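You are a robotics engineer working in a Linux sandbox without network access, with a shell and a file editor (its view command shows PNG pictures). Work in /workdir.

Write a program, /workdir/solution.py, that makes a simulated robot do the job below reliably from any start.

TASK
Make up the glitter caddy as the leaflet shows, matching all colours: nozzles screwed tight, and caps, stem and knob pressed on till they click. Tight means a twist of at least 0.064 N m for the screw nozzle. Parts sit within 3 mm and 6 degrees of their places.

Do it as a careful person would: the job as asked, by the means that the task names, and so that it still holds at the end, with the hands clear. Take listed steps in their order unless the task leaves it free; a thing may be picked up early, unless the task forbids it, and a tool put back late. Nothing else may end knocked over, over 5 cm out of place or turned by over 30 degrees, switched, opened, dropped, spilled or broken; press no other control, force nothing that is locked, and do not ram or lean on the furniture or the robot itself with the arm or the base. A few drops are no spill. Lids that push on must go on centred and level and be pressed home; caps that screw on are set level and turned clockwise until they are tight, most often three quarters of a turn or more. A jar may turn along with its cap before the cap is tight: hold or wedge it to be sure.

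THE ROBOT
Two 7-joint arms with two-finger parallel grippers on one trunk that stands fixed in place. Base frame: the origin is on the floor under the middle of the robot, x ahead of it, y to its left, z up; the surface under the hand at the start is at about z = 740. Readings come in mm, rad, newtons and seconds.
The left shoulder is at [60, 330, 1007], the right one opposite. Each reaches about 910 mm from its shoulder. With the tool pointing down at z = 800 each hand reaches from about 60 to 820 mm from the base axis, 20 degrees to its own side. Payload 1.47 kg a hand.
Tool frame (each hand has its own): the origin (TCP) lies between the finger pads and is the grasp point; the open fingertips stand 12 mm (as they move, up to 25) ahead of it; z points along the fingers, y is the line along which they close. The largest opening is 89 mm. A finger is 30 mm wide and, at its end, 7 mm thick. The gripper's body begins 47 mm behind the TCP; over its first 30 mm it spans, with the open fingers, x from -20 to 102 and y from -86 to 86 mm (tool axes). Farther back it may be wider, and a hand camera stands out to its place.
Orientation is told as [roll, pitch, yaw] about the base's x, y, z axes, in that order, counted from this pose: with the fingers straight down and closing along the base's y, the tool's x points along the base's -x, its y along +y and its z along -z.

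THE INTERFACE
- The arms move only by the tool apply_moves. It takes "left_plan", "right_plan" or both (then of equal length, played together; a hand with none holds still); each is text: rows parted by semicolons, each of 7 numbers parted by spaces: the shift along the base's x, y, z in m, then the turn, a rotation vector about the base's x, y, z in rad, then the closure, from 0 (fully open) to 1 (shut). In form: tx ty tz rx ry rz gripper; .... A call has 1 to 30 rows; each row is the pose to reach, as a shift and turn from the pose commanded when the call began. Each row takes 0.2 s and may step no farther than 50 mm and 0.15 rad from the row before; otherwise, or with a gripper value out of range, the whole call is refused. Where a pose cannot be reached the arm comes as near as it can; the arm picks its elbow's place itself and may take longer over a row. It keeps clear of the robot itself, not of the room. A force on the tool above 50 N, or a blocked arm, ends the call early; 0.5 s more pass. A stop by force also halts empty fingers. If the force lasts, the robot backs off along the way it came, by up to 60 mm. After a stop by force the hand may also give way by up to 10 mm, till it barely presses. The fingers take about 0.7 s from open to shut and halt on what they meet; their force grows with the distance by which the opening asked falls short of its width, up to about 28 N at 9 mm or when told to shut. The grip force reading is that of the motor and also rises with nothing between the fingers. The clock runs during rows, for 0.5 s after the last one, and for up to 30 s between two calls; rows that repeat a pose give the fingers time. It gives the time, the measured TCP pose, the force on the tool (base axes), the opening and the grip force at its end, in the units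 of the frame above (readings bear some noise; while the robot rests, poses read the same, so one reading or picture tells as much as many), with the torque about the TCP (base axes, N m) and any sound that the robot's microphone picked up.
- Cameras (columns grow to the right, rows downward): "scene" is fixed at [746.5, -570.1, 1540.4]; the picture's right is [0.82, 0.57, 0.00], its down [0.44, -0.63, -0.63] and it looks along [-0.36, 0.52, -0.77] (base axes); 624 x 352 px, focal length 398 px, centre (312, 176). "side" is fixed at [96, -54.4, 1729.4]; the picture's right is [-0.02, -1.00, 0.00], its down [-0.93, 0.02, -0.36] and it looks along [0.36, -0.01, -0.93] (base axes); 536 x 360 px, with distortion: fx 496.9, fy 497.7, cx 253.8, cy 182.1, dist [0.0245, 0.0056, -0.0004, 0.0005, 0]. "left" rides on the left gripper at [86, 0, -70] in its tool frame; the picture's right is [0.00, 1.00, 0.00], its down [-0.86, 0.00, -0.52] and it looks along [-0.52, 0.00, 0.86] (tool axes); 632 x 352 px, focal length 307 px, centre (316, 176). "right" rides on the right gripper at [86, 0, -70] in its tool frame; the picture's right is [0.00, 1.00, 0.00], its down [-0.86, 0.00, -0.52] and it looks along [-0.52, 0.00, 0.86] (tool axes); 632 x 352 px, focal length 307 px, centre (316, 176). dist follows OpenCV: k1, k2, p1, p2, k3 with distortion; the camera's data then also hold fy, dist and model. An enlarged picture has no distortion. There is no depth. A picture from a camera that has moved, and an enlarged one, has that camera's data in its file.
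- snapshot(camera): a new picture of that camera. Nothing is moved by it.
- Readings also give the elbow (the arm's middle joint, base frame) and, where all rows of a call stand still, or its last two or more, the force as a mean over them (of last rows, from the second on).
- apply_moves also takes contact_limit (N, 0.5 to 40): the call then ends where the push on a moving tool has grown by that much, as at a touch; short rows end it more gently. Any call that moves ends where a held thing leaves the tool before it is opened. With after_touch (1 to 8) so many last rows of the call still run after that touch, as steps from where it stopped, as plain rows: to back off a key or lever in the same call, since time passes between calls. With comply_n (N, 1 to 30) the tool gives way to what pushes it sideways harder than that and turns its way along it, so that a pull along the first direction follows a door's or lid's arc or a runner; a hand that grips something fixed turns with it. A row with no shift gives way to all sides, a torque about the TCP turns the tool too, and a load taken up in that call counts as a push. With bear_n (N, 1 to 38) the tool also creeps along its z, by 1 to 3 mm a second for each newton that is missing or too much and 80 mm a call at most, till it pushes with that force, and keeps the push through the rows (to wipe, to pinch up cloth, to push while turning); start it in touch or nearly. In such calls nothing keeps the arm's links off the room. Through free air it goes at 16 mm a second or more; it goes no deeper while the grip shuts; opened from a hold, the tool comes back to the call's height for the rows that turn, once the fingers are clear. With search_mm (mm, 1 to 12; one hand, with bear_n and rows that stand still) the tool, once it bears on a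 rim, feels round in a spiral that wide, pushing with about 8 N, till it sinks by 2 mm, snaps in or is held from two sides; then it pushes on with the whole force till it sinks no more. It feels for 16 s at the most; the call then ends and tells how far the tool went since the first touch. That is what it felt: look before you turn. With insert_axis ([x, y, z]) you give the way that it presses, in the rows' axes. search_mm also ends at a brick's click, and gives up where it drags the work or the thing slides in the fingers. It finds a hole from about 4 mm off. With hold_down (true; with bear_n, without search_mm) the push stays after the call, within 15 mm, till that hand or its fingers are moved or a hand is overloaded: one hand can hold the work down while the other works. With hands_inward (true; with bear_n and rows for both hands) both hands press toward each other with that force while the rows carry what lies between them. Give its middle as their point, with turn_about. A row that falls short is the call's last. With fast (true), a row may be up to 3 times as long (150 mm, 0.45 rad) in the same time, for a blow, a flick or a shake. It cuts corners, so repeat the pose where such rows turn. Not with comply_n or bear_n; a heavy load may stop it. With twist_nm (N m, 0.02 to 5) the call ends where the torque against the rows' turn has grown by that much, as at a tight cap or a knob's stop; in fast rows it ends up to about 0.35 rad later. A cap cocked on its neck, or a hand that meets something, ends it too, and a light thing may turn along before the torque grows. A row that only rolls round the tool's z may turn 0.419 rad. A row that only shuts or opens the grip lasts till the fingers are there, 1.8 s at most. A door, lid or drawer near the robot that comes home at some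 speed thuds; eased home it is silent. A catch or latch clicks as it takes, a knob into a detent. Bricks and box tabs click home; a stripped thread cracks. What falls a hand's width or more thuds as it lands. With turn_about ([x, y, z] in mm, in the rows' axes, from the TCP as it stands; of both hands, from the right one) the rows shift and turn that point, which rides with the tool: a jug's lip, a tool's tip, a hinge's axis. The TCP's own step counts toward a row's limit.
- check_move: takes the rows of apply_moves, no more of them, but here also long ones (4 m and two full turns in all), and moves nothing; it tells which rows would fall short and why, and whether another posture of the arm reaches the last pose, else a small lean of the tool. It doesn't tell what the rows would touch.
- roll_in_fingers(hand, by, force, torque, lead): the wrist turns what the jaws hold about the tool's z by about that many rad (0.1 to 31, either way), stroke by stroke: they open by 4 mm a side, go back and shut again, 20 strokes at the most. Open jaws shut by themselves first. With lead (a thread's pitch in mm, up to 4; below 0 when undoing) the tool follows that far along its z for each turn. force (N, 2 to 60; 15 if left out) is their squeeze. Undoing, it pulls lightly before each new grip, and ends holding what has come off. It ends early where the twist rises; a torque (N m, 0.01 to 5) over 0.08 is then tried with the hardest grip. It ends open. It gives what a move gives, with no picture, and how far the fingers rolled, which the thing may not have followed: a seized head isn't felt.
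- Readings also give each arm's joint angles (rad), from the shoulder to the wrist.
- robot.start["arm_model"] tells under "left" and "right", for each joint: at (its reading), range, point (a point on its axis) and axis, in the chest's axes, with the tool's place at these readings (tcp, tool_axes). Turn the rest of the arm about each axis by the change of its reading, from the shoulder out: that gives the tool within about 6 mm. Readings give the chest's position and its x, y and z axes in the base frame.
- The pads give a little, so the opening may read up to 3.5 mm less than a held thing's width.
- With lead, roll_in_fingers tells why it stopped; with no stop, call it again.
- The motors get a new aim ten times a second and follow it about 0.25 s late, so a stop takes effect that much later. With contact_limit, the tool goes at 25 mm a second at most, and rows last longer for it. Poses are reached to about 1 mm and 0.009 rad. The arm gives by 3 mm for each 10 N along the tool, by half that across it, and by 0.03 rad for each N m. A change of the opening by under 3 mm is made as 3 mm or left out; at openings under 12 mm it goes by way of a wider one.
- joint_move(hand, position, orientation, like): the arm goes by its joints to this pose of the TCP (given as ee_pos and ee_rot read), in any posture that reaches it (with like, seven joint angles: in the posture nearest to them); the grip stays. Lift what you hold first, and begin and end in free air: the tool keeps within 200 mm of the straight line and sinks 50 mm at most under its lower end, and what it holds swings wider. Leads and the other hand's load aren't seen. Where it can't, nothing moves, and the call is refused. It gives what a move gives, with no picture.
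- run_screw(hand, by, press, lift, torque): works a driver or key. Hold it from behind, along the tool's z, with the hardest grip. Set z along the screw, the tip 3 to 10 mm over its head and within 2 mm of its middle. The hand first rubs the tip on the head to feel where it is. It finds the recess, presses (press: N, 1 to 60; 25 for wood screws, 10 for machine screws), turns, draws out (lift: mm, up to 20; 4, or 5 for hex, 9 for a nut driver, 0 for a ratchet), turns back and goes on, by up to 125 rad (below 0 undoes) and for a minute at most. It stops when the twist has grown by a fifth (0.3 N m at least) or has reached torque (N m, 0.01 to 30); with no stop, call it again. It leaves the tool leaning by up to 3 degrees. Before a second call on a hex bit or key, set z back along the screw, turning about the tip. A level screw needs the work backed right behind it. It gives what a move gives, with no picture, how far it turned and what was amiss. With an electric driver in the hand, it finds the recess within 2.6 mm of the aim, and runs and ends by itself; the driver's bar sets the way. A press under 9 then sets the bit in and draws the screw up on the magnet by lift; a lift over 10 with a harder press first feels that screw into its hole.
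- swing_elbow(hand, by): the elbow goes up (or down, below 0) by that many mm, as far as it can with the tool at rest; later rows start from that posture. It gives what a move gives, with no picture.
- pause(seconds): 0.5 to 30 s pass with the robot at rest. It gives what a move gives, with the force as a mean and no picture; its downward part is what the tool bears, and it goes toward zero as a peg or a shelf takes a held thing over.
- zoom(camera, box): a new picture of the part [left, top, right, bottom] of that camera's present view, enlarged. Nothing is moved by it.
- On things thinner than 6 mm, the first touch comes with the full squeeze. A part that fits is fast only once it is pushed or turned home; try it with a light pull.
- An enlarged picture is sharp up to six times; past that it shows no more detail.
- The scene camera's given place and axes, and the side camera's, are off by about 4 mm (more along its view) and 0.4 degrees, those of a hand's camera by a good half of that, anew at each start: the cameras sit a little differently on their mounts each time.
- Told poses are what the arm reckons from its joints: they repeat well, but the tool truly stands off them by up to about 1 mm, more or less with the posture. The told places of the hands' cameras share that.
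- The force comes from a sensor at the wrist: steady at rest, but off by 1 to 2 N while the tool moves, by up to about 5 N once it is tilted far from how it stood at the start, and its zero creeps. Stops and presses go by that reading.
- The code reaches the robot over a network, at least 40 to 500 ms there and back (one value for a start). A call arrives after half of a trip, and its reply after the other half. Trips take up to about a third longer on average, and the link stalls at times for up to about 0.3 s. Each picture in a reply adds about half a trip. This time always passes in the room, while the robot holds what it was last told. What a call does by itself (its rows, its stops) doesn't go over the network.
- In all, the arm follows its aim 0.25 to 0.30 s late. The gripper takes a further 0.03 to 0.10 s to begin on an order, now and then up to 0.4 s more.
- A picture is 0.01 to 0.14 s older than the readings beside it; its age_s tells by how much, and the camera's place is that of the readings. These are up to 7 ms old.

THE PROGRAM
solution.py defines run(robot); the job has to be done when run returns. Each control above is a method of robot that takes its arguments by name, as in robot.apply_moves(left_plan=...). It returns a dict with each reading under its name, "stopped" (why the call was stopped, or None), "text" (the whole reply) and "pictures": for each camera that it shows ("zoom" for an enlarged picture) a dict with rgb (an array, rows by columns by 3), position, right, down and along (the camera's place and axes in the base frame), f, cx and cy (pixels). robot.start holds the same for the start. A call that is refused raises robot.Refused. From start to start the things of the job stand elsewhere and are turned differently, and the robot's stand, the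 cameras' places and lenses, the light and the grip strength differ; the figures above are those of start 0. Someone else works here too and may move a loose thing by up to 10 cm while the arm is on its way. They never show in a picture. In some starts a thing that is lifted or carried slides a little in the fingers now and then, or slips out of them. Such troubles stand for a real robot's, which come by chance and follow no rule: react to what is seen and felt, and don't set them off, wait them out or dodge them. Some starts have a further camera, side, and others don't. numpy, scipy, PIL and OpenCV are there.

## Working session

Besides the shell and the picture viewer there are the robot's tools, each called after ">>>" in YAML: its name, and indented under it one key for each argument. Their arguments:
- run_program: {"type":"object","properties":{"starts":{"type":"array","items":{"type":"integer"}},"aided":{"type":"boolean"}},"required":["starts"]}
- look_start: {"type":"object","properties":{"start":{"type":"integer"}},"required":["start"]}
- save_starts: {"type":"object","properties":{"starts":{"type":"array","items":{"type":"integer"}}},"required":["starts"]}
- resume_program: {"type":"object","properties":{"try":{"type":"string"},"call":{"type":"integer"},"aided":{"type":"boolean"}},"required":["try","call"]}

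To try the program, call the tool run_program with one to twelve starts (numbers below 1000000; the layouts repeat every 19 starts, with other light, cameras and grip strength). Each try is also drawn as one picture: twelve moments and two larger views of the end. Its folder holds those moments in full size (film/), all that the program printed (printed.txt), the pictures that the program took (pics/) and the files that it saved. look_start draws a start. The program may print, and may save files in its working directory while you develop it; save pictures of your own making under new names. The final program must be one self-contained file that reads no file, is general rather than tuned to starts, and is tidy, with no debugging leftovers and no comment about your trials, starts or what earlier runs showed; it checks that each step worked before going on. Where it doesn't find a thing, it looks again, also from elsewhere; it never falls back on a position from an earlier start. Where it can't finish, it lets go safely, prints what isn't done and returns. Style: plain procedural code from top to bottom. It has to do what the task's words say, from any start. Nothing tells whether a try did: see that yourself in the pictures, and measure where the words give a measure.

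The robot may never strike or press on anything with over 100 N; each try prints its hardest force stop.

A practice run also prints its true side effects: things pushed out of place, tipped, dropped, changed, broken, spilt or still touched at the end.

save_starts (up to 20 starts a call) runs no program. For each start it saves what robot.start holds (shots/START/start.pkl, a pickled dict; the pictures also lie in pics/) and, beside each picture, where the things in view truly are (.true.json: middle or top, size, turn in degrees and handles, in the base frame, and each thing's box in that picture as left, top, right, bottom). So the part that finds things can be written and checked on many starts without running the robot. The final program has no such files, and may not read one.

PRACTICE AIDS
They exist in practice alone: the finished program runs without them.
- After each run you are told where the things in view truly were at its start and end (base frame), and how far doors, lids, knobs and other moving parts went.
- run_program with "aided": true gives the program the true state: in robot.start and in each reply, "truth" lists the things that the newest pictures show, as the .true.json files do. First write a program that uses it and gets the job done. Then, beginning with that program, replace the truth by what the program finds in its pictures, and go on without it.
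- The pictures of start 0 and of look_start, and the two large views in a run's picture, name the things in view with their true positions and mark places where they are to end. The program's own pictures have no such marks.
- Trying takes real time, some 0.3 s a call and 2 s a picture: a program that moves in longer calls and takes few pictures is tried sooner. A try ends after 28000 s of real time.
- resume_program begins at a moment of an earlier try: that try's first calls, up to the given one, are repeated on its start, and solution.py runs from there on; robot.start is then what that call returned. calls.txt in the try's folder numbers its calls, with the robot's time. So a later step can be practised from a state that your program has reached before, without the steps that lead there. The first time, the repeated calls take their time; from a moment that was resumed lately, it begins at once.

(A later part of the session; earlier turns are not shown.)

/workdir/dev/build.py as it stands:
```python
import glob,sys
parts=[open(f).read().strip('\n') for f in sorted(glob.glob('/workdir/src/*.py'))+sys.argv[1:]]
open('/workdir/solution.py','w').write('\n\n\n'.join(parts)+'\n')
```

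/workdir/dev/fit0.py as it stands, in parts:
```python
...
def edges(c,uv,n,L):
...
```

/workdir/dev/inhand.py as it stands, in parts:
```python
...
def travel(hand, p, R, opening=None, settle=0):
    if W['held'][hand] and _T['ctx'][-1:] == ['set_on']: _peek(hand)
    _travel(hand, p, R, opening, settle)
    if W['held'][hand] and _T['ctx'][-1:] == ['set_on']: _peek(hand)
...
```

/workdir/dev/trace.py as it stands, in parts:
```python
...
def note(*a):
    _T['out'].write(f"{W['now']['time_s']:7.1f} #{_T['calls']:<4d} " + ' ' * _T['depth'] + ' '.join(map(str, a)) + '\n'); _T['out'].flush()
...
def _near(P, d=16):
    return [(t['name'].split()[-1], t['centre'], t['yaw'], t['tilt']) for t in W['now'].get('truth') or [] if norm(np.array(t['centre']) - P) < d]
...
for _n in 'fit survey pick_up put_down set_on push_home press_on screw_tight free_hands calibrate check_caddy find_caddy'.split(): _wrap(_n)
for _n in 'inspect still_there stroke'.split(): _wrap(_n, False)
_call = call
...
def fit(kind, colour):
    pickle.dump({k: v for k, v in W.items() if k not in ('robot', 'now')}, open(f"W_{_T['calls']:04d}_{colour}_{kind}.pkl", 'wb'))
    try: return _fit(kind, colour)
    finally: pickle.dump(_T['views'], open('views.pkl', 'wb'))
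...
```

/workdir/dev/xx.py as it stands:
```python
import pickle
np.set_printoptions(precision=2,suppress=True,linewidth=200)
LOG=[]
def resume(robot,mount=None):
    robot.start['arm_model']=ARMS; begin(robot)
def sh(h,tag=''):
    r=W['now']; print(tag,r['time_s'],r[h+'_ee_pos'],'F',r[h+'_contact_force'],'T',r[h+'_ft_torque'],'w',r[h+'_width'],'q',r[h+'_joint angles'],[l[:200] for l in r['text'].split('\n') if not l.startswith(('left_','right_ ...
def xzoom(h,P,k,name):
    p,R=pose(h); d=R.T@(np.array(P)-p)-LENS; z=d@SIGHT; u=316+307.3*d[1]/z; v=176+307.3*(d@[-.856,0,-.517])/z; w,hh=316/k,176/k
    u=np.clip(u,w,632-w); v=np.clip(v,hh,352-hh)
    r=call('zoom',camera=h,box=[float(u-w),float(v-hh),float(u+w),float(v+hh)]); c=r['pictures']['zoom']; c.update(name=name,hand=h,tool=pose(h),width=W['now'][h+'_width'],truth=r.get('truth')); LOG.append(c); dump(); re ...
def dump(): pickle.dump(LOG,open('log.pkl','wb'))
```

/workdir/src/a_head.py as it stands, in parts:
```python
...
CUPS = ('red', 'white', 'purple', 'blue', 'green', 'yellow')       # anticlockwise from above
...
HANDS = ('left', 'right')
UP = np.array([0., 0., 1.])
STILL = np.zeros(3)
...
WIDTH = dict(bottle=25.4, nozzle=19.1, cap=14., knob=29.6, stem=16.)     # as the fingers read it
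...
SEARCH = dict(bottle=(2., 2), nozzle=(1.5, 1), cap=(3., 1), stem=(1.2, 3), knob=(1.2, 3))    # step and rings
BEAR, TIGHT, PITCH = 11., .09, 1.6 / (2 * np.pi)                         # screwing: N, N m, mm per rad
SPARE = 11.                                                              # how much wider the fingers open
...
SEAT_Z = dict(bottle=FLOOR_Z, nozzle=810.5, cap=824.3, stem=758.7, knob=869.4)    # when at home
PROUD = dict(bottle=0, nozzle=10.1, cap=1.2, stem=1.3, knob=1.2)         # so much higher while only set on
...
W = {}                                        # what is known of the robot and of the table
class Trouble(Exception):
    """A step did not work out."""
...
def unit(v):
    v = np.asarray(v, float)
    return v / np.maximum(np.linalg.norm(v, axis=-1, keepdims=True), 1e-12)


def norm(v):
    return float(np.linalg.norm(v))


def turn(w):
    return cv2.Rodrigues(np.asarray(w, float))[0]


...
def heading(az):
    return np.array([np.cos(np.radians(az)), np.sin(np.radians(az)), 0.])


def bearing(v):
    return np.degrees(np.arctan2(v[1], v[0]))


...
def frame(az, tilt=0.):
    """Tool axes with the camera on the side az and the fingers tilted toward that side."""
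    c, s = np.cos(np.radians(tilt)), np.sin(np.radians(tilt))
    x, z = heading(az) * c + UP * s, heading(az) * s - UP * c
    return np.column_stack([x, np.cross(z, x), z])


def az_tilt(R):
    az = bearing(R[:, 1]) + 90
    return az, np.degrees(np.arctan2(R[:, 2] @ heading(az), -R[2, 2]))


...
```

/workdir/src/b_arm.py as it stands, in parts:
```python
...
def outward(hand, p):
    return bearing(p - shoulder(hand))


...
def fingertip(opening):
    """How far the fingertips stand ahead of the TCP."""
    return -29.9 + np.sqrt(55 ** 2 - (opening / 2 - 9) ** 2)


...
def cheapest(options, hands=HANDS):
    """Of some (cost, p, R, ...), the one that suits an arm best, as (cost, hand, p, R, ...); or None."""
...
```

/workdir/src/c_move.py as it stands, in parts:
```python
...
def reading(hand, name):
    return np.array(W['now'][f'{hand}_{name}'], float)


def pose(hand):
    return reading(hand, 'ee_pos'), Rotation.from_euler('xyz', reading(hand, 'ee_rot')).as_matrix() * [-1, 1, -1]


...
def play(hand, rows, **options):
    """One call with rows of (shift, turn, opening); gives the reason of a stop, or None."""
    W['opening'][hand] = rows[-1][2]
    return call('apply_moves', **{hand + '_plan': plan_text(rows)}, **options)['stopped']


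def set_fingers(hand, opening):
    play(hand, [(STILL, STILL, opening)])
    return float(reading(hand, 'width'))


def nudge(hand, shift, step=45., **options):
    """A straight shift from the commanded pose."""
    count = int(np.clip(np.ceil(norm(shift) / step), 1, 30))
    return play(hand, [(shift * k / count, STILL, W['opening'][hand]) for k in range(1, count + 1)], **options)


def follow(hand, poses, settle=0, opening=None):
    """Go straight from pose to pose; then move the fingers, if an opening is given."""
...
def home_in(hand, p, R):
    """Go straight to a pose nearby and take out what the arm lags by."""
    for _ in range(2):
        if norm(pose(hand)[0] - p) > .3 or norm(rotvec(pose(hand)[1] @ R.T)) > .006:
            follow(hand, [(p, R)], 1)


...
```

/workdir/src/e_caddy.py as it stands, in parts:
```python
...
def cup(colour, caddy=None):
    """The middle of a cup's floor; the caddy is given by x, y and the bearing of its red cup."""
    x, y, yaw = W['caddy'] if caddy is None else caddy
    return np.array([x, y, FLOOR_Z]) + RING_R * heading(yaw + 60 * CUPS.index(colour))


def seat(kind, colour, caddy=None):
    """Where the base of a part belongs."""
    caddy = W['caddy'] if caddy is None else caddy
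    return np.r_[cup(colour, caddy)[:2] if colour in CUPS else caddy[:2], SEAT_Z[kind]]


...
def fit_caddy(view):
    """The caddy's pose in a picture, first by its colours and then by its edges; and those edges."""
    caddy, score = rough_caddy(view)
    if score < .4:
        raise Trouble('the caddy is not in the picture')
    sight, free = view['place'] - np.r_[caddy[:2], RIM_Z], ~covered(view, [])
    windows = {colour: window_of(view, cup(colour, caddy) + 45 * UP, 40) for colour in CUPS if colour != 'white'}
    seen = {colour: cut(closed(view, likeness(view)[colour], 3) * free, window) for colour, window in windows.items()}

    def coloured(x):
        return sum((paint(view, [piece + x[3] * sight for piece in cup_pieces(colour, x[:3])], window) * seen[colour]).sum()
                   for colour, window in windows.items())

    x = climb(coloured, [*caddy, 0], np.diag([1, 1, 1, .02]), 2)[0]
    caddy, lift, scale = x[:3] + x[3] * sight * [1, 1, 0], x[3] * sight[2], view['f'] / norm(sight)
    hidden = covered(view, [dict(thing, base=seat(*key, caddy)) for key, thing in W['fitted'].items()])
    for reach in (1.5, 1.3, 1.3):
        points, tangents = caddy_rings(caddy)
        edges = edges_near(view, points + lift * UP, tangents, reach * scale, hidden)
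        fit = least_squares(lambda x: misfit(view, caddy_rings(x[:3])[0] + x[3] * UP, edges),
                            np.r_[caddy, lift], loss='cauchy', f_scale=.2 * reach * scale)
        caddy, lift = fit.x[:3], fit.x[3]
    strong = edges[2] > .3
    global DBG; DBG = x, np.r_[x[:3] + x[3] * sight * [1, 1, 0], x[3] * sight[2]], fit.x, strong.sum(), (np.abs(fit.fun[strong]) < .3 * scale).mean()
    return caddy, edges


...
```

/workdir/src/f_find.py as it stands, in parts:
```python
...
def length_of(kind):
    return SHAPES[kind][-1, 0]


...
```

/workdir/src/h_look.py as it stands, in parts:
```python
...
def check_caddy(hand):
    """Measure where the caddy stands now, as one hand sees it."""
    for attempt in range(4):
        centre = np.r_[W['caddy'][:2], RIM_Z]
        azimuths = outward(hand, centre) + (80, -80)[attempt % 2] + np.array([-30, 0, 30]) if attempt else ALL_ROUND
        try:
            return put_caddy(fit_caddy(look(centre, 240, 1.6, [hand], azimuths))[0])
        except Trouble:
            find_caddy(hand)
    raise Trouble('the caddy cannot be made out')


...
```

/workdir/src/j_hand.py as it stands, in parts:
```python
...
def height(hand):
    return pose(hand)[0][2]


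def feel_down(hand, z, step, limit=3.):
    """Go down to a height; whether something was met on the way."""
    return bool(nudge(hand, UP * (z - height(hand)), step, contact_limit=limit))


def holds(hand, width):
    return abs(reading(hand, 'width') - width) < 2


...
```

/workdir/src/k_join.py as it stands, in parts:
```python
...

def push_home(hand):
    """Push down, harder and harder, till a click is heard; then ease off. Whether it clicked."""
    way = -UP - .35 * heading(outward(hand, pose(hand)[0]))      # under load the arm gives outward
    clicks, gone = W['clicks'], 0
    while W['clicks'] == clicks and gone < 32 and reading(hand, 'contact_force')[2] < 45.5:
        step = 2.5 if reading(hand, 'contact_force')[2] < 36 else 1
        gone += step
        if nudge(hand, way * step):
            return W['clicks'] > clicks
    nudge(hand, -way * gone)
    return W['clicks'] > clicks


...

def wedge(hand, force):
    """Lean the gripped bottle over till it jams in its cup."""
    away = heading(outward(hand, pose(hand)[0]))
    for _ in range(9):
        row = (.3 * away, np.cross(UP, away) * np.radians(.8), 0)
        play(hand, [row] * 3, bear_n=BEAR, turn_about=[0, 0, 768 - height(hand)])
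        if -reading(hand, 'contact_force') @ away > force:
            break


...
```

```bash
cd /workdir && cat > /tmp/edit1.py <<'EOF'
import re
def sub(path, old, new, count=1):
    s=open(path).read()
    assert old in s, (path, old[:60])
    open(path,'w').write(s.replace(old,new,count))
s=open('src/k_join.py').read()
s=s[:s.index('def wedge(')]+'''def roll_rows(angle, shift, opening):
    """Rows that roll the upright tool clockwise."""
    count = int(abs(angle) / .41) + 1
    return [(shift, -UP * angle * k / count, opening) for k in range(1, count + 1)]


def stroke(hand, p, R):
    """Turn the gripped nozzle as far as the wrist goes, pushing lightly; then go back and grip anew. Gives the turn."""
    push, drift, angle, wide = 6 * downward(hand), p - pose(hand)[0], STROKE, WIDTH['nozzle'] + 10
    ease, back = -push - PITCH * angle * UP, drift - push
    if play(hand, [(push, STILL, 0)] + roll_rows(angle, push, 0), twist_nm=.1):
        angle = np.radians((az_tilt(R)[0] - az_tilt(pose(hand)[1])[0] + 30) % 360 - 30)
        ease, back = STILL, p - pose(hand)[0]
    play(hand, [(ease, STILL, 0), (ease, STILL, wide), (back, STILL, wide)] + roll_rows(-angle, back, wide) + [(back, UP * angle, 0)])
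    return angle


def lean(hand, shift, push=BEAR):
    """Tip the gripped bottle about its foot."""
    play(hand, [(shift * k, np.cross(UP, shift) * k / 87, 0) for k in (.5, 1, 1)], bear_n=push)
    return shift


def tighten(hand, inward, force):
    """Wedge the bottle in its cup by leaning it, and turn the nozzle in small steps. Whether the twist says tight."""
    def twist():
        return -reading(hand, 'ft_torque') @ pose(hand)[1][:, 2]

    def missing():
        return (reading(hand, 'contact_force') - idle_force + force * inward) * [1, 1, 0]

    idle_force, idle_twist, twists = reading(hand, 'contact_force'), twist(), [0]
    set_fingers(hand, 0)
    play(hand, [(STILL, STILL, 0)] * 3, bear_n=BEAR)
    leant = lean(hand, 9 * inward - 1.5 * heading(outward(hand, pose(hand)[0])))
    while len(twists) < 10 and twists[-1] < 1.15 * TIGHT and sum(value > TIGHT for value in twists) < 2:
        while norm(missing()) > (1.8 if len(twists) == 1 else 3) and norm(leant) < 24:
            leant = leant + lean(hand, unit(missing()) * min(.3 * norm(missing()), 2.2))
        play(hand, [(STILL, pose(hand)[1][:, 2] * .04 * k, 0) for k in (1, 2, 3)], bear_n=BEAR)
        twists.append(twist() - idle_twist)
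    lean(hand, -leant, 3)
    set_fingers(hand, WIDTH['nozzle'] + SPARE)
    return sum(value > .8 * TIGHT for value in twists) > 1 or max(twists) > TIGHT


def feel_top(hand, kind, colour, R):
    """How far the top of a part stands above its place, felt with the shut fingers; None if nothing is there."""
    touching = seat(kind, colour) + UP * (length_of(kind) + fingertip(0))
    follow(hand, [(touching + UP * (PROUD[kind] + 8), R)], 0, 0)
    return height(hand) - touching[2] if feel_down(hand, touching[2] - 5, 1.5) else None


def screw_tight(colour):
    """Run a nozzle down its thread. The bottle turns along before it is tight, so the last turn is made with it wedged."""
    plan = cheapest([(0, seat('nozzle', colour) + GRIP_UP, frame(outward(hand, cup(colour)))) for hand in HANDS])
    if not plan:
        raise Trouble(f'the {colour} nozzle cannot be reached')
    hand, nozzle, wide = plan[1], W['fitted']['nozzle', colour], WIDTH['nozzle'] + SPARE
    check_caddy(hand)
    p, R = seat('nozzle', colour) + GRIP_UP, frame(outward(hand, cup(colour)) + 142)

    def come_down():
        follow(hand, [(p + 45 * UP, R)], 1, wide)
        if feel_down(hand, p[2], 3):
            raise Trouble(f'something is in the way of the {colour} nozzle')
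        home_in(hand, p, R)

    travel(hand, p + 50 * UP, R, wide)
    for force in (8, 9, 10, 11):
        come_down()
        set_fingers(hand, 0)
        to_turn = (nozzle['base'][2] - SEAT_Z['nozzle']) / PITCH + 3
        for _ in range(int(to_turn / STROKE) + 3):
            if to_turn > 0 and holds(hand, WIDTH['nozzle']):
                to_turn -= stroke(hand, p, R)
        set_fingers(hand, wide)
        nudge(hand, 45 * UP, 15)
        proud = feel_top(hand, 'nozzle', colour, R)
        if proud is None:
            del W['fitted']['nozzle', colour]
            raise Trouble(f'the {colour} nozzle is not on its bottle')
        nozzle['base'][2] = SEAT_Z['nozzle'] + max(proud, 0)
        if proud > 7:
            raise Trouble(f'the {colour} nozzle sits askew')
        if proud < 2:
            come_down()
            tight = tighten(hand, unit((np.r_[W['caddy'][:2], 0] - p) * [1, 1, 0]), force)
            nudge(hand, 45 * UP, 15)
            if tight:
                return
    raise Trouble(f'the {colour} nozzle does not get tight')
'''
s=s.replace('''def push_home(hand):
    """Push down, harder and harder, till a click is heard; then ease off. Whether it clicked."""
    way = -UP - .35 * heading(outward(hand, pose(hand)[0]))      # under load the arm gives outward
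    clicks, gone = W['clicks'], 0
''','''def downward(hand):
    """The way to push straight down: under load the arm gives outward."""
    return -UP - .35 * heading(outward(hand, pose(hand)[0]))


def push_home(hand):
    """Push down, harder and harder, till a click is heard; then ease off. Whether it clicked."""
    way, clicks, gone = downward(hand), W['clicks'], 0
''')
open('src/k_join.py','w').write(s)
sub('src/a_head.py',"BEAR, TIGHT, PITCH = 11., .09, 1.6 / (2 * np.pi)                         # screwing: N, N m, mm per rad",
"""BEAR, TIGHT, STROKE, PITCH = 13., .13, 4.9, 1.6 / (2 * np.pi)            # screwing: N, N m, rad, mm per rad
GRIP_UP = 28 * UP                                                        # the TCP then, from a nozzle's place""")
sub('src/e_caddy.py',"""    strong = edges[2] > .3
    global DBG; DBG = x, np.r_[x[:3] + x[3] * sight * [1, 1, 0], x[3] * sight[2]], fit.x, strong.sum(), (np.abs(fit.fun[strong]) < .3 * scale).mean()
""","""    strong = edges[2] > .3
    if strong.sum() < 25 or (np.abs(fit.fun[strong]) < .3 * scale).mean() < .45:
        raise Trouble('the caddy does not fit the picture')
""")
sub('src/j_hand.py',"return abs(reading(hand, 'width') - width) < 2","return -2 < reading(hand, 'width') - width < 3.8")
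EOF
python /tmp/edit1.py && sed -i "s/for _n in 'inspect still_there stroke'.split()/for _n in 'inspect still_there stroke tighten feel_top'.split()/" dev/trace.py
cat > dev/e19.py <<'EOF'
def run(robot):
    resume(robot); h='left'; W['wall']=-690; W['opening'][h]=30
    W['caddy']=np.array([491.3,-16.7,0.]); N=np.array([539.2,-44.5,810.5])
    W['caddy'][2]=bearing(N-np.r_[W['caddy'][:2],0])-60*CUPS.index('green')
    W['fitted']['nozzle','green']=dict(kind='nozzle',colour='green',base=seat('nozzle','green')+10.1*UP,axis=UP)
    W['parked']['right']=True
    global check_caddy
    check_caddy=lambda hand: None
    nudge(h,UP*60)
    try: screw_tight('green')
    except Trouble as t: print(t)
    xzoom(h,N,2,'x'); print(_near(N,30))
EOF
python dev/build.py dev/arms.py dev/xx.py dev/trace.py dev/e19.py
```

```text
(no output)
```

>>> resume_program:
  try: "015_start0"
  call: 34
  aided: true

```text
start 0: the program ran to its end; ended at 173 s after 54 calls; force stops 0; side effects: none; picture: runs/029_start0/film.png
truly, at the start (base frame, mm): cup caddy middle [491.0, -16.0, 762.0], turned -90.0 degrees; glitter bottle middle [594.0, 112.0, 777.0], turned -176.0 degrees; glitter bottle middle [639.0, -142.0, 761.0], turned -38.0 degrees; glitter bottle middle [586.0, -334.0, 777.0], turned -15.0 degrees; glitter bottle middle [596.0, 231.0, 777.0], turned -152.0 degrees; glitter bottle middle [548.0, 245.0, 777.0], turned 23.0 degrees; glitter bottle middle [391.0, -214.0, 777.0], turned 105.0 degrees; screw nozzle middle [442.0, 208.0, 756.0], turned 49.0 degrees; nozzle cap middle [466.0, -259.0, 753.0], turned 42.0 degrees; screw nozzle middle [542.0, -295.0, 756.0], turned 11.0 degrees; nozzle cap middle [481.0, 288.0, 753.0], turned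 -3.0 degrees; screw nozzle middle [267.0, -128.0, 755.0], turned -151.0 degrees; nozzle cap middle [416.0, -127.0, 753.0], turned 14.0 degrees; screw nozzle middle [396.0, -402.0, 750.0], turned 120.0 degrees; nozzle cap middle [444.0, -167.0, 753.0], turned -99.0 degrees; screw nozzle middle [357.0, -34.0, 756.0], turned 5.0 degrees
truly, at the end (base frame, mm): cup caddy middle [491.0, -16.0, 762.0], turned -90.0 degrees; glitter bottle middle [538.0, -44.0, 790.0], turned 65.0 degrees; glitter bottle middle [639.0, -142.0, 761.0], turned -38.0 degrees; glitter bottle middle [586.0, -334.0, 777.0], turned -15.0 degrees; glitter bottle middle [596.0, 231.0, 777.0], turned -152.0 degrees; glitter bottle middle [548.0, 245.0, 777.0], turned 23.0 degrees; glitter bottle middle [391.0, -214.0, 777.0], turned 105.0 degrees; screw nozzle middle [538.0, -44.0, 826.0], turned 74.0 degrees; nozzle cap middle [466.0, -259.0, 753.0], turned 42.0 degrees; screw nozzle middle [542.0, -295.0, 756.0], turned 11.0 degrees; screw nozzle middle [267.0, -128.0, 755.0], turned -151.0 degrees; nozzle cap middle [416.0, -127.0, 753.0], turned 14.0 degrees; screw nozzle middle [396.0, -402.0, 750.0], turned 120.0 degrees; nozzle cap middle [444.0, -167.0, 753.0], turned -99.0 degrees; screw nozzle middle [357.0, -34.0, 756.0], turned 5.0 degrees; nozzle cap middle [488.0, -332.0, 753.0], turned 40.0 degrees
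[('bottle', [538.0, -44.0, 790.0], 65.0, 0), ('nozzle', [538.0, -44.0, 826.0], 74.0, 0)]
```

```bash
cd /workdir && cut -c1-190 runs/029_start0/trace.txt; cat runs/029_start0/printed.txt | head
```

```text
   49.8 #1    screw_tight green
   58.4 #6       . l conta=3.00 [538.6 -44.1 837.9] F [-0.1  0.   0. ] Tz-0.000 w 30.0  
   61.5 #9       . l  [540.  -44.3 837.9] F [-0.1  0.1  0.1] Tz0.000 w 18.7  
   64.8 #10       . l twist=0.10 [538.5 -44.1 836.3] F [-0.3 -0.6  5.3] Tz-0.020 w 18.7  
   69.4 #11    = stroke 4.90 
   72.6 #12       . l twist=0.10 [538.3 -44.7 837.5] F [ 1.1 -0.6  6.1] Tz-0.010 w 18.7  
   77.5 #13    = stroke 4.90 
   81.5 #14       . l twist=0.10 [537.8 -44.7 836. ] F [0.  0.5 4.1] Tz-0.010 w 19.1  
   86.2 #15    = stroke 4.90 
   89.4 #16       . l twist=0.10 [537.9 -44.5 837.4] F [1.2 0.5 6.2] Tz-0.010 w 19.1  
   94.0 #17    = stroke 4.90 
   97.3 #18       . l twist=0.10 [538.3 -44.5 837.1] F [ 0.5 -0.1  6.5] Tz-0.011 w 19.1  
  101.9 #19    = stroke 4.90 
  105.2 #20       . l twist=0.10 [538.1 -44.1 836.4] F [-0.6 -0.4  6. ] Tz0.000 w 18.7  
  109.8 #21    = stroke 4.90 
  113.0 #22       . l twist=0.10 [538.7 -44.4 837. ] F [0.3 0.7 5.8] Tz0.000 w 19.1  
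  117.7 #23    = stroke 4.90 
  121.7 #24       . l twist=0.10 [538.9 -44.1 838.1] F [-1.1  1.1  8.7] Tz-0.010 w 19.1  
  126.6 #25    = stroke 4.90 
  131.0 #26       . l twist=0.10 [538.7 -44.4 837.6] F [0.5 0.7 7.8] Tz-0.040 w 19.1  
  135.8 #27    = stroke 4.90 
  136.9 #28      . l  [539.4 -44.2 838.5] F [-0.4  0.4  0.1] Tz0.000 w 30.4  
  143.4 #31       . l conta=3.00 [538.3 -44.5 865.7] F [-0.4  0.2  0.8] Tz0.010 w 0.0 STOP stopped in row 16 (left hand): the force on the tool changed by as much as was asked; the  
  143.4 #31    = feel_top -0.16 
  148.7 #33      . l conta=3.00 [538.9 -44.3 838.7] F [-0.2  0.2  0.1] Tz0.000 w 30.0  
  151.8 #36       . l  [539.4 -44.2 838.2] F [-0.3  0.1  0.7] Tz-0.000 w 19.1  
  153.1 #37       . l bear_=13.00 [540.2 -45.8 838. ] F [-4.   3.6 13.6] Tz0.041 w 19.1  
  154.3 #38       . l bear_=13.00 [533.2 -42.  838.1] F [ 0.1 -0.6 11.8] Tz-0.015 w 19.1  
  155.5 #39       . l bear_=13.00 [532.3 -41.3 838.2] F [ 0.5 -0.2 12.9] Tz-0.008 w 19.1  
  156.8 #40       . l bear_=13.00 [530.8 -40.8 838.3] F [ 3.  -1.7 12.4] Tz0.014 w 19.1  
  158.0 #41       . l bear_=13.00 [530.6 -40.6 838.1] F [ 2.4 -1.6 13.7] Tz-0.000 w 19.5  
  159.3 #42       . l bear_=13.00 [530.2 -40.6 837.9] F [ 4.3 -3.3 13.1] Tz-0.007 w 19.5  
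  160.5 #43       . l bear_=13.00 [529.9 -40.8 837.8] F [ 5.2 -2.8 14.3] Tz-0.015 w 19.5  
  161.7 #44       . l bear_=13.00 [529.7 -40.8 837.7] F [ 6.3 -3.8 13.5] Tz-0.021 w 19.5  
  163.0 #45       . l bear_=13.00 [529.3 -40.3 837.5] F [ 4.4 -3.4 13.9] Tz-0.056 w 19.5  
  164.2 #46       . l bear_=13.00 [529.2 -40.5 837.4] F [ 3.4 -2.4 14.6] Tz-0.057 w 19.9  
  165.5 #47       . l bear_=13.00 [529.1 -40.1 837.3] F [ 6.1 -3.2 14.9] Tz-0.021 w 19.9  
  166.7 #48       . l bear_=13.00 [528.9 -40.3 837.1] F [ 5.6 -3.5 14.8] Tz-0.066 w 19.9  
  167.9 #49       . l bear_=13.00 [528.8 -40.5 837. ] F [ 5.  -3.9 14.9] Tz-0.072 w 19.9  
  169.2 #50       . l bear_=13.00 [529.1 -39.6 836.9] F [ 4.  -1.2 16.2] Tz-0.206 w 20.3  
  170.4 #51       . l bear_=3 [539.6 -45.2 836.1] F [-1.5  2.5  6.3] Tz-0.010 w 19.1  
  171.9 #52       . l  [539.3 -45.3 836.1] F [-0.2  0.4 -0.1] Tz0.009 w 30.0  
  171.9 #52    = tighten True 
[('bottle', [538.0, -44.0, 790.0], 65.0, 0), ('nozzle', [538.0, -44.0, 826.0], 74.0, 0)]
```

```bash
cd /workdir && cut -c1-230 runs/028_start0/printed.txt; echo; cut -c1-200 runs/026_start0/printed.txt | tail -70
```

```text
lean 143.2 [535.6 -43.1 837.2] az103.8 F [-1.1  0.4 11.4] T [116. -13.  -7.] w 19.1   ('rel 30', 62.0, 2, [537.0, -45.0, 790.0], [([491.0, -16.0], -90.0)])
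lean 144.6 [534.9 -43.  837. ] az103.9 F [-0.8  0.2 12. ] T [123. -41. -11.] w 19.1   ('rel 30', 62.0, 2, [537.0, -45.0, 790.0], [([491.0, -16.0], -90.0)])
lean 146.0 [534.1 -42.1 836.8] az104.1 F [-0.1 -0.2 13.4] T [ 60. -36.  -8.] w 19.1   ('rel 29', 63.0, 3, [537.0, -44.0, 790.0], [([491.0, -16.0], -90.0)])
lean 147.4 [533.2 -41.3 836.9] az104.2 F [ 0.1  0.2 13.1] T [ 87. -19. -10.] w 19.1   ('rel 30', 63.0, 4, [537.0, -44.0, 790.0], [([491.0, -16.0], -90.0)])
lean 148.8 [532.1 -40.6 836.7] az104.4 F [ 0.6 -0.8 12.6] T [   3. -141.  -25.] w 19.1   ('rel 30', 63.0, 5, [536.0, -44.0, 790.0], [([491.0, -16.0], -90.0)])
lean 150.2 [531.  -40.1 836.8] az104.2 F [ 0.2  0.3 13.9] T [-11. -84.  -9.] w 19.1   ('rel 30', 63.0, 6, [536.0, -44.0, 791.0], [([491.0, -16.0], -90.0)])
lean 151.6 [529.9 -39.6 836.9] az104.3 F [ 1.1 -1.1 13.2] T [ -91. -169.   10.] w 19.1   ('rel 30', 63.0, 7, [536.0, -43.0, 791.0], [([491.0, -16.0], -90.0)])
tw 153.0 [529.8 -39.5 836.8] az97.9 F [ 0.8 -0.3 13.4] T [  78. -165.  -56.] w 19.1   ('rel 24', 63.0, 7, [536.0, -43.0, 791.0], [([491.0, -16.0], -90.0)])
lean 154.4 [529.6 -39.2 836.7] az98.0 F [ 3.7 -2.1 12.7] T [  88. -106.   21.] w 19.5   ('rel 24', 63.0, 7, [536.0, -43.0, 791.0], [([491.0, -16.0], -90.0)])
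lean 155.8 [529.4 -39.1 836.4] az97.6 F [ 4.2 -2.9 13. ] T [  77. -132.  -14.] w 19.5   ('rel 24', 63.0, 7, [536.0, -43.0, 791.0], [([491.0, -16.0], -90.0)])
lean 157.2 [529.3 -39.  836.3] az97.7 F [ 4.8 -2.4 14.7] T [ 75. -71.  37.] w 19.5   ('rel 25', 63.0, 7, [536.0, -43.0, 791.0], [([491.0, -16.0], -90.0)])
lean 158.6 [529.  -38.8 836.1] az97.9 F [ 6.5 -3.9 13.1] T [  87. -123.   -7.] w 19.5   ('rel 24', 64.0, 7, [536.0, -43.0, 791.0], [([491.0, -16.0], -90.0)])
tw 160.0 [529.  -38.6 835.9] az91.4 F [ 4.4 -2.3 14. ] T [  82. -222. -111.] w 19.9   ('rel 20', 64.0, 7, [536.0, -43.0, 791.0], [([491.0, -16.0], -90.0)])
lean 161.4 [529.1 -38.5 835.8] az91.1 F [ 5.5 -3.  14.7] T [ 118. -176.  -46.] w 19.9   ('rel 20', 63.0, 7, [536.0, -43.0, 791.0], [([491.0, -16.0], -90.0)])
tw 162.8 [529.1 -37.7 835.6] az84.6 F [ 4.2 -1.5 15.7] T [  48. -198. -107.] w 19.9   ('rel 18', 63.0, 7, [536.0, -43.0, 791.0], [([491.0, -16.0], -90.0)])
lean 164.2 [529.  -37.5 835.5] az84.3 F [ 6.8 -2.8 14.7] T [  82. -123.  -52.] w 19.9   ('rel 18', 63.0, 7, [536.0, -43.0, 791.0], [([491.0, -16.0], -90.0)])
tw 165.6 [529.2 -37.2 835.3] az77.8 F [ 6.8 -2.8 14.4] T [   9. -198. -149.] w 20.3   ('rel 13', 63.0, 7, [536.0, -43.0, 791.0], [([491.0, -16.0], -90.0)])
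tw 167.0 [529.5 -36.9 834.9] az70.3 F [ 6.4 -3.1 14.5] T [ -41. -140. -162.] w 20.3   ('rel 9', 62.0, 7, [536.0, -43.0, 791.0], [([491.0, -16.0], -90.0)])
tw 168.4 [529.6 -37.4 834.2] az63.6 F [ 6.5 -3.1 14.4] T [ -30. -158. -294.] w 20.7   ('rel 8', 62.0, 7, [536.0, -43.0, 791.0], [([491.0, -16.0], -90.0)])
tw 169.8 [529.7 -37.9 833.8] az56.4 F [ 6.9 -3.8 14.7] T [  99. -110. -279.] w 20.7   ('rel 8', 61.0, 7, [535.0, -43.0, 791.0], [([490.0, -16.0], -90.0)])
tw 171.2 [529.4 -38.4 833.8] az49.2 F [ 7.9 -4.4 15.9] T [ 165. -125. -265.] w 20.7   ('rel 8', 61.0, 7, [535.0, -43.0, 791.0], [([490.0, -16.0], -90.0)])
tw 172.7 [528.8 -38.8 833.7] az41.9 F [ 6.3 -4.6 16. ] T [  87. -105. -187.] w 20.7   ('rel 8', 61.0, 7, [535.0, -43.0, 791.0], [([490.0, -16.0], -90.0)])

grip 64.8 [538.8 -44.7 837.2] az104.0 F [-0.2 -0.1  0.2] Tz-0.000 w 18.7  None
turn 68.1 [538.4 -44.5 836.3] az183.3 F [-0.6 -0.7  3.9] Tz-0.010 w 18.7  None
regrip 4.90 72.7 [539.5 -44.2 837.7] az103.9 F [-0.1  0.3  0.2] Tz-0.010 w 18.7  None
     [('glitter ', [538.0, -44.0, 790.0], 91.0, 0), ('screw no', [539.0, -44.0, 835.0], 178.0, 0)]
turn 76.1 [538.2 -44.4 836.2] az183.0 F [-0.3  0.5  3.9] Tz-0.000 w 18.7  None
regrip 9.80 81.0 [539.6 -44.  838.1] az104.1 F [-0.2  0.4  0.6] Tz-0.000 w 19.1  None
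     [('glitter ', [538.0, -44.0, 790.0], 71.0, 1), ('screw no', [539.0, -44.0, 834.0], -103.0, 1)]
turn 84.3 [538.5 -44.  836.7] az183.6 F [0.2 0.3 3.6] Tz0.001 w 19.1  None
regrip 14.70 89.8 [539.1 -43.8 837.9] az104.1 F [ 0.3 -0.3  1.7] Tz0.010 w 19.1  None
     [('glitter ', [538.0, -45.0, 790.0], 54.0, 1), ('screw no', [539.0, -44.0, 833.0], -24.0, 1)]
turn 93.2 [537.8 -44.2 836.2] az183.1 F [-0.4  0.5  6.4] Tz-0.010 w 19.1  None
regrip 19.60 97.8 [538.9 -43.8 836.8] az104.1 F [-0.1  0.2 -0.1] Tz-0.000 w 19.1  None
     [('glitter ', [538.0, -44.0, 790.0], 52.0, 1), ('screw no', [538.0, -44.0, 832.0], 55.0, 1)]
turn 101.6 [538.3 -43.6 835. ] az183.6 F [-0.5 -0.6  3.3] Tz-0.000 w 19.1  None
regrip 24.50 106.5 [539.  -43.6 836.4] az103.9 F [-0.2  0.4  0. ] Tz0.000 w 18.7  None
     [('glitter ', [538.0, -45.0, 790.0], 9.0, 0), ('screw no', [539.0, -45.0, 830.0], 135.0, 0)]
turn 109.8 [537.7 -44.  835. ] az182.9 F [-0.9  0.1  3.8] Tz-0.010 w 18.7  None
regrip 29.40 114.5 [538.9 -43.8 836.7] az104.2 F [-0.2  0.4  0. ] Tz-0.000 w 19.1  None
     [('glitter ', [538.0, -44.0, 790.0], -7.0, 0), ('screw no', [538.0, -44.0, 829.0], -146.0, 0)]
turn 117.9 [538.3 -43.6 835.1] az183.7 F [ 0.1 -0.2  3.7] Tz-0.011 w 19.1  None
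regrip 34.29 122.5 [539.2 -43.8 837.2] az103.5 F [0.1 0.5 1.5] Tz-0.000 w 19.1  None
     [('glitter ', [538.0, -45.0, 790.0], -33.0, 1), ('screw no', [539.0, -45.0, 828.0], -67.0, 1)]
turn 127.2 [537.9 -44.1 835.7] az182.8 F [-0.4  1.3  4.6] Tz0.010 w 19.1  None
regrip 39.20 131.8 [538.6 -44.2 836.3] az104.0 F [0.1 0.1 0.2] Tz0.000 w 19.1  None
     [('glitter ', [538.0, -45.0, 790.0], -38.0, 0), ('screw no', [538.0, -45.0, 826.0], 12.0, 1)]
turn 137.2 [537.7 -44.  836.2] az183.4 F [-0.1  0.   5.3] Tz-0.010 w 19.1  None
regrip 44.10 141.8 [538.4 -43.9 836.7] az103.9 F [-0.3  0.2  0.6] Tz0.000 w 19.1  None
     [('glitter ', [538.0, -45.0, 790.0], 62.0, 0), ('screw no', [538.0, -45.0, 826.0], 91.0, 0)]
bear 143.2 [539.2 -44.1 836.8] az103.8 F [-4.6  3.9 11.5] Tz0.049 w 19.1  None
wedge 144.5 [542.4 -47.  837.4] az103.8 F [-5.   4.3 11.8] Tz0.033 w 19.1  None
wedge 145.7 [543.9 -47.6 837.6] az103.8 F [-4.8  3.4 11.3] Tz0.027 w 19.1  None
wedge 146.9 [544.4 -48.  837.5] az103.8 F [-4.9  4.5 11.4] Tz0.039 w 19.1  None
wedge 148.2 [545.  -48.5 837.6] az103.7 F [-7.   6.6 12.4] Tz0.057 w 19.1  None
tw 149.6 [545.2 -48.3 837.4] az101.8 F [-6.4  5.6 11.9] Tz0.054 w 19.1  None
tw 151.1 [545.5 -48.3 837.4] az99.6 F [-5.7  5.1 11.7] Tz0.043 w 19.1  None
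     [('glitter ', [541.0, -46.0, 791.0], 58.0, 7), ('screw no', [544.0, -49.0, 827.0], 88.0, 7)]
tw 152.7 [545.5 -48.6 837.4] az97.5 F [-6.2  5.5 11.5] Tz0.037 w 19.1  None
tw 154.1 [545.5 -48.9 837.3] az95.0 F [-6.2  5.7 11.7] Tz0.025 w 19.1  None
     [('glitter ', [541.0, -46.0, 791.0], 57.0, 7), ('screw no', [544.0, -49.0, 827.0], 83.0, 7)]
tw 155.7 [545.5 -49.1 837.3] az92.6 F [-4.6  4.3 11. ] Tz0.008 w 19.1  None
tw 157.2 [545.4 -49.2 837.3] az90.4 F [-4.8  4.  11. ] Tz-0.009 w 19.1  None
     [('glitter ', [541.0, -46.0, 791.0], 56.0, 7), ('screw no', [544.0, -49.0, 827.0], 79.0, 7)]
tw 158.8 [545.4 -49.3 837.2] az88.3 F [-5.  4. 11.] Tz-0.012 w 19.1  None
tw 160.2 [545.3 -49.5 837.1] az85.8 F [-5.4  4.9 12.6] Tz-0.019 w 19.1  None
     [('glitter ', [541.0, -46.0, 791.0], 55.0, 7), ('screw no', [544.0, -50.0, 827.0], 76.0, 7)]
tw 161.8 [545.3 -49.6 837.1] az83.4 F [-5.4  4.6 12.5] Tz-0.012 w 19.1  None
tw 163.2 [545.3 -49.8 836.8] az81.1 F [-5.4  4.3 12.5] Tz-0.015 w 19.1  None
     [('glitter ', [541.0, -46.0, 791.0], 54.0, 7), ('screw no', [544.0, -50.0, 827.0], 73.0, 7)]
undo 164.8 [545.5 -49.7 836.8] az83.9 F [-6.5  4.3 13. ] Tz0.019 w 19.1  None
undo 166.3 [545.4 -49.7 836.8] az86.7 F [-5.3  4.8 12.4] Tz0.019 w 19.1  None
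     [('glitter ', [541.0, -46.0, 791.0], 55.0, 7), ('screw no', [544.0, -50.0, 827.0], 78.0, 7)]
undo 167.9 [545.4 -49.7 836.8] az89.6 F [-5.2  4.6 12.5] Tz0.020 w 19.1  None
undo 169.3 [545.6 -49.6 836.8] az92.6 F [-4.5  4.2 10.9] Tz0.021 w 19.1  None
     [('glitter ', [541.0, -46.0, 791.0], 56.0, 7), ('screw no', [544.0, -50.0, 827.0], 84.0, 7)]
undo 170.9 [545.6 -49.6 836.8] az95.3 F [-4.6  4.2 10.8] Tz0.011 w 19.1  None
undo 172.3 [545.6 -49.5 836.8] az98.3 F [-4.1  2.8 12.1] Tz0.017 w 19.1  None
     [('glitter ', [541.0, -46.0, 791.0], 57.0, 7), ('screw no', [544.0, -49.0, 827.0], 90.0, 7)]
undo 174.0 [545.7 -49.4 836.8] az101.0 F [-3.9  3.  11.9] Tz0.021 w 19.1  None
undo 175.4 [545.8 -49.6 836.8] az104.0 F [-4.7  4.2 10.8] Tz0.029 w 19.1  None
     [('glitter ', [541.0, -46.0, 791.0], 57.0, 7), ('screw no', [544.0, -49.0, 827.0], 96.0, 7)]
undo 177.0 [545.8 -49.7 836.8] az107.0 F [-5.1  4.4 11. ] Tz0.017 w 19.1  None
undo 178.4 [545.8 -49.5 836.8] az109.7 F [-3.9  2.7 11.7] Tz0.006 w 19.1  None
     [('glitter ', [541.0, -46.0, 791.0], 57.0, 7), ('screw no', [545.0, -49.0, 827.0], 102.0, 7)]
undo 180.1 [545.7 -49.6 836.7] az112.5 F [-3.1  2.4 10.3] Tz0.014 w 19.1  None
undo 181.5 [546.1 -49.5 836.9] az115.5 F [-4.3  3.5 12.2] Tz0.010 w 19.1  None
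     [('glitter ', [541.0, -46.0, 791.0], 57.0, 7), ('screw no', [545.0, -49.0, 827.0], 107.0, 7)]
undo 183.1 [546.2 -49.5 836.9] az118.4 F [-3.5  3.1 11.4] Tz0.011 w 19.1  None
undo 184.5 [546.1 -49.5 836.9] az121.3 F [-3.1  2.5 10.7] Tz0.014 w 19.1  None
     [('glitter ', [541.0, -46.0, 791.0], 57.0, 7), ('screw no', [545.0, -49.0, 827.0], 113.0, 7)]
```

```bash
cd /workdir && cat > /tmp/edit2.py <<'EOF'
def sub(path, old, new, count=1):
    s=open(path).read()
    assert old in s, (path, old[:60])
    open(path,'w').write(s.replace(old,new,count))
s=open('src/k_join.py').read()
a=s.index('def tighten('); b=s.index('def feel_top(')
s=s[:a]+'''def tighten(hand, inward, force):
    """Wedge the bottle in its cup by leaning it, and turn the nozzle in small steps. Gives the twist reached."""
    def twist():
        return -reading(hand, 'ft_torque') @ pose(hand)[1][:, 2]

    def missing():
        return (reading(hand, 'contact_force') - idle_force + force * inward) * [1, 1, 0]

    idle_force, idle_twist, most = reading(hand, 'contact_force'), twist(), 0
    set_fingers(hand, 0)
    play(hand, [(STILL, STILL, 0)] * 3, bear_n=BEAR)
    leant = lean(hand, 10 * inward - 1.5 * heading(outward(hand, pose(hand)[0])))
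    for count, angle in enumerate([.12] * 3 + [.08] * 8):
        for _ in range(3 if count else 9):
            if norm(missing()) > (3.5 if count else 1.8) and norm(leant) < 25:
                leant = leant + lean(hand, unit(missing()) * min(.35 * norm(missing()), 2.5))
        play(hand, [(STILL, pose(hand)[1][:, 2] * angle * k, 0) for k in (.3, .7, 1)], bear_n=BEAR)
        most = max(most, twist() - idle_twist)
        if most > TIGHT:
            break
    lean(hand, -leant, 3)
    set_fingers(hand, WIDTH['nozzle'] + SPARE)
    return most


'''+s[b:]
s=s.replace("""    for force in (8, 9, 10, 11):""","""    for attempt in range(4):""")
s=s.replace("""            tight = tighten(hand, unit((np.r_[W['caddy'][:2], 0] - p) * [1, 1, 0]), force)
            nudge(hand, 45 * UP, 15)
            if tight:
""","""            twist = tighten(hand, unit((np.r_[W['caddy'][:2], 0] - p) * [1, 1, 0]), 8 + attempt)
            nudge(hand, 45 * UP, 15)
            if twist > TIGHT - .03 * attempt:
""")
open('src/k_join.py','w').write(s)
sub('src/a_head.py',"13., .13, 4.9","13., .18, 4.9")
EOF
python /tmp/edit2.py
cat > dev/e20.py <<'EOF'
def run(robot):
    resume(robot); h='left'; W['wall']=-690; W['opening'][h]=30
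    W['caddy']=np.array([491.3,-16.7,0.]); N=np.array([539.2,-44.5,810.5])
    W['caddy'][2]=bearing(N-np.r_[W['caddy'][:2],0])-60*CUPS.index('green')
    W['fitted']['nozzle','green']=dict(kind='nozzle',colour='green',base=seat('nozzle','green')+10.1*UP,axis=UP)
    W['parked']['right']=True
    def lk(k=1): xzoom(h,N+15*UP,k,'x'); note('   T',_near(N,40))
    global check_caddy, stroke
    check_caddy=lambda hand: None
    s0=stroke
    def stroke(*a):
        r=s0(*a); lk(); return r
    nudge(h,UP*60); lk(2)
    try: screw_tight('green')
    except Trouble as t: print(t)
    lk(2)
EOF
python dev/build.py dev/arms.py dev/xx.py dev/trace.py dev/e20.py
```

```text
(no output)
```

>>> resume_program:
  try: "016_start0"
  call: 34
  aided: true

```text
start 0: the program ran to its end; ended at 81 s after 18 calls; force stops 0; side effects: none; picture: runs/030_start0/film.png
truly, at the start (base frame, mm): cup caddy middle [491.0, -16.0, 762.0], turned -90.0 degrees; glitter bottle middle [594.0, 112.0, 777.0], turned -176.0 degrees; glitter bottle middle [639.0, -142.0, 761.0], turned -38.0 degrees; glitter bottle middle [586.0, -334.0, 777.0], turned -15.0 degrees; glitter bottle middle [596.0, 231.0, 777.0], turned -152.0 degrees; glitter bottle middle [548.0, 245.0, 777.0], turned 23.0 degrees; glitter bottle middle [391.0, -214.0, 777.0], turned 105.0 degrees; screw nozzle middle [442.0, 208.0, 756.0], turned 49.0 degrees; nozzle cap middle [466.0, -259.0, 753.0], turned 42.0 degrees; screw nozzle middle [542.0, -295.0, 756.0], turned 11.0 degrees; nozzle cap middle [481.0, 288.0, 753.0], turned -3.0 degrees; screw nozzle middle [267.0, -128.0, 755.0], turned -151.0 degrees; nozzle cap middle [416.0, -127.0, 753.0], turned 14.0 degrees; screw nozzle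 middle [396.0, -402.0, 750.0], turned 120.0 degrees; nozzle cap middle [444.0, -167.0, 753.0], turned -99.0 degrees; screw nozzle middle [357.0, -34.0, 756.0], turned 5.0 degrees
truly, at the end (base frame, mm): cup caddy middle [491.0, -16.0, 762.0], turned -90.0 degrees; glitter bottle middle [538.0, -44.0, 789.0], turned -3.0 degrees; glitter bottle middle [639.0, -142.0, 761.0], turned -38.0 degrees; glitter bottle middle [586.0, -334.0, 777.0], turned -15.0 degrees; glitter bottle middle [596.0, 231.0, 777.0], turned -152.0 degrees; glitter bottle middle [548.0, 245.0, 777.0], turned 23.0 degrees; glitter bottle middle [391.0, -214.0, 777.0], turned 105.0 degrees; screw nozzle middle [499.0, -35.0, 768.0], turned 115.0 degrees; nozzle cap middle [468.0, -259.0, 753.0], turned -12.0 degrees; screw nozzle middle [542.0, -297.0, 756.0], turned -76.0 degrees; nozzle cap middle [482.0, 291.0, 753.0], turned 76.0 degrees; screw nozzle middle [267.0, -128.0, 755.0], turned -151.0 degrees; nozzle cap middle [418.0, -129.0, 753.0], turned -53.0 degrees; screw nozzle middle [396.0, -402.0, 750.0], turned 120.0 degrees; nozzle cap middle [446.0, -169.0, 753.0], turned -39.0 degrees; screw nozzle middle [357.0, -36.0, 756.0], turned -83.0 degrees
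the green nozzle is not on its bottle
```

```bash
cd /workdir && cut -c1-190 runs/030_start0/trace.txt; cat runs/030_start0/printed.txt | head
```

```text
   50.1 #2       T [('bottle', [539.0, -44.0, 790.0], 114.0, 0), ('nozzle', [537.0, -34.0, 830.0], 97.0, 39)]
   50.1 #2    screw_tight green
   60.3 #7       . l conta=3.00 [538.5 -44.9 838.1] F [0.  0.1 0. ] Tz0.000 w 30.0  
   63.6 #10      . l  [539.6 -44.4 838.2] F [0. 0. 0.] Tz0.000 w 18.7  
   68.4 #11       . l twist=0.10 [539.4 -44.3 837.9] F [ 1.2 -0.3  7.8] Tz-0.000 w 18.7  
   73.3 #12    = stroke 4.90 
   73.3 #13       T [('bottle', [538.0, -45.0, 790.0], -3.0, 1)]
   74.7 #14      . l  [538.2 -44.4 838.5] F [-0.2  0.2  0.1] Tz-0.000 w 29.6  
   81.2 #17       . l conta=3.00 [538.8 -43.8 861. ] F [0.  0.3 0. ] Tz0.000 w 0.0  
   81.2 #17    = feel_top None 
   81.2 #17    !! screw_tight the green nozzle is not on its bottle
   81.2 #18      T [('bottle', [538.0, -44.0, 789.0], -3.0, 0)]
the green nozzle is not on its bottle
```

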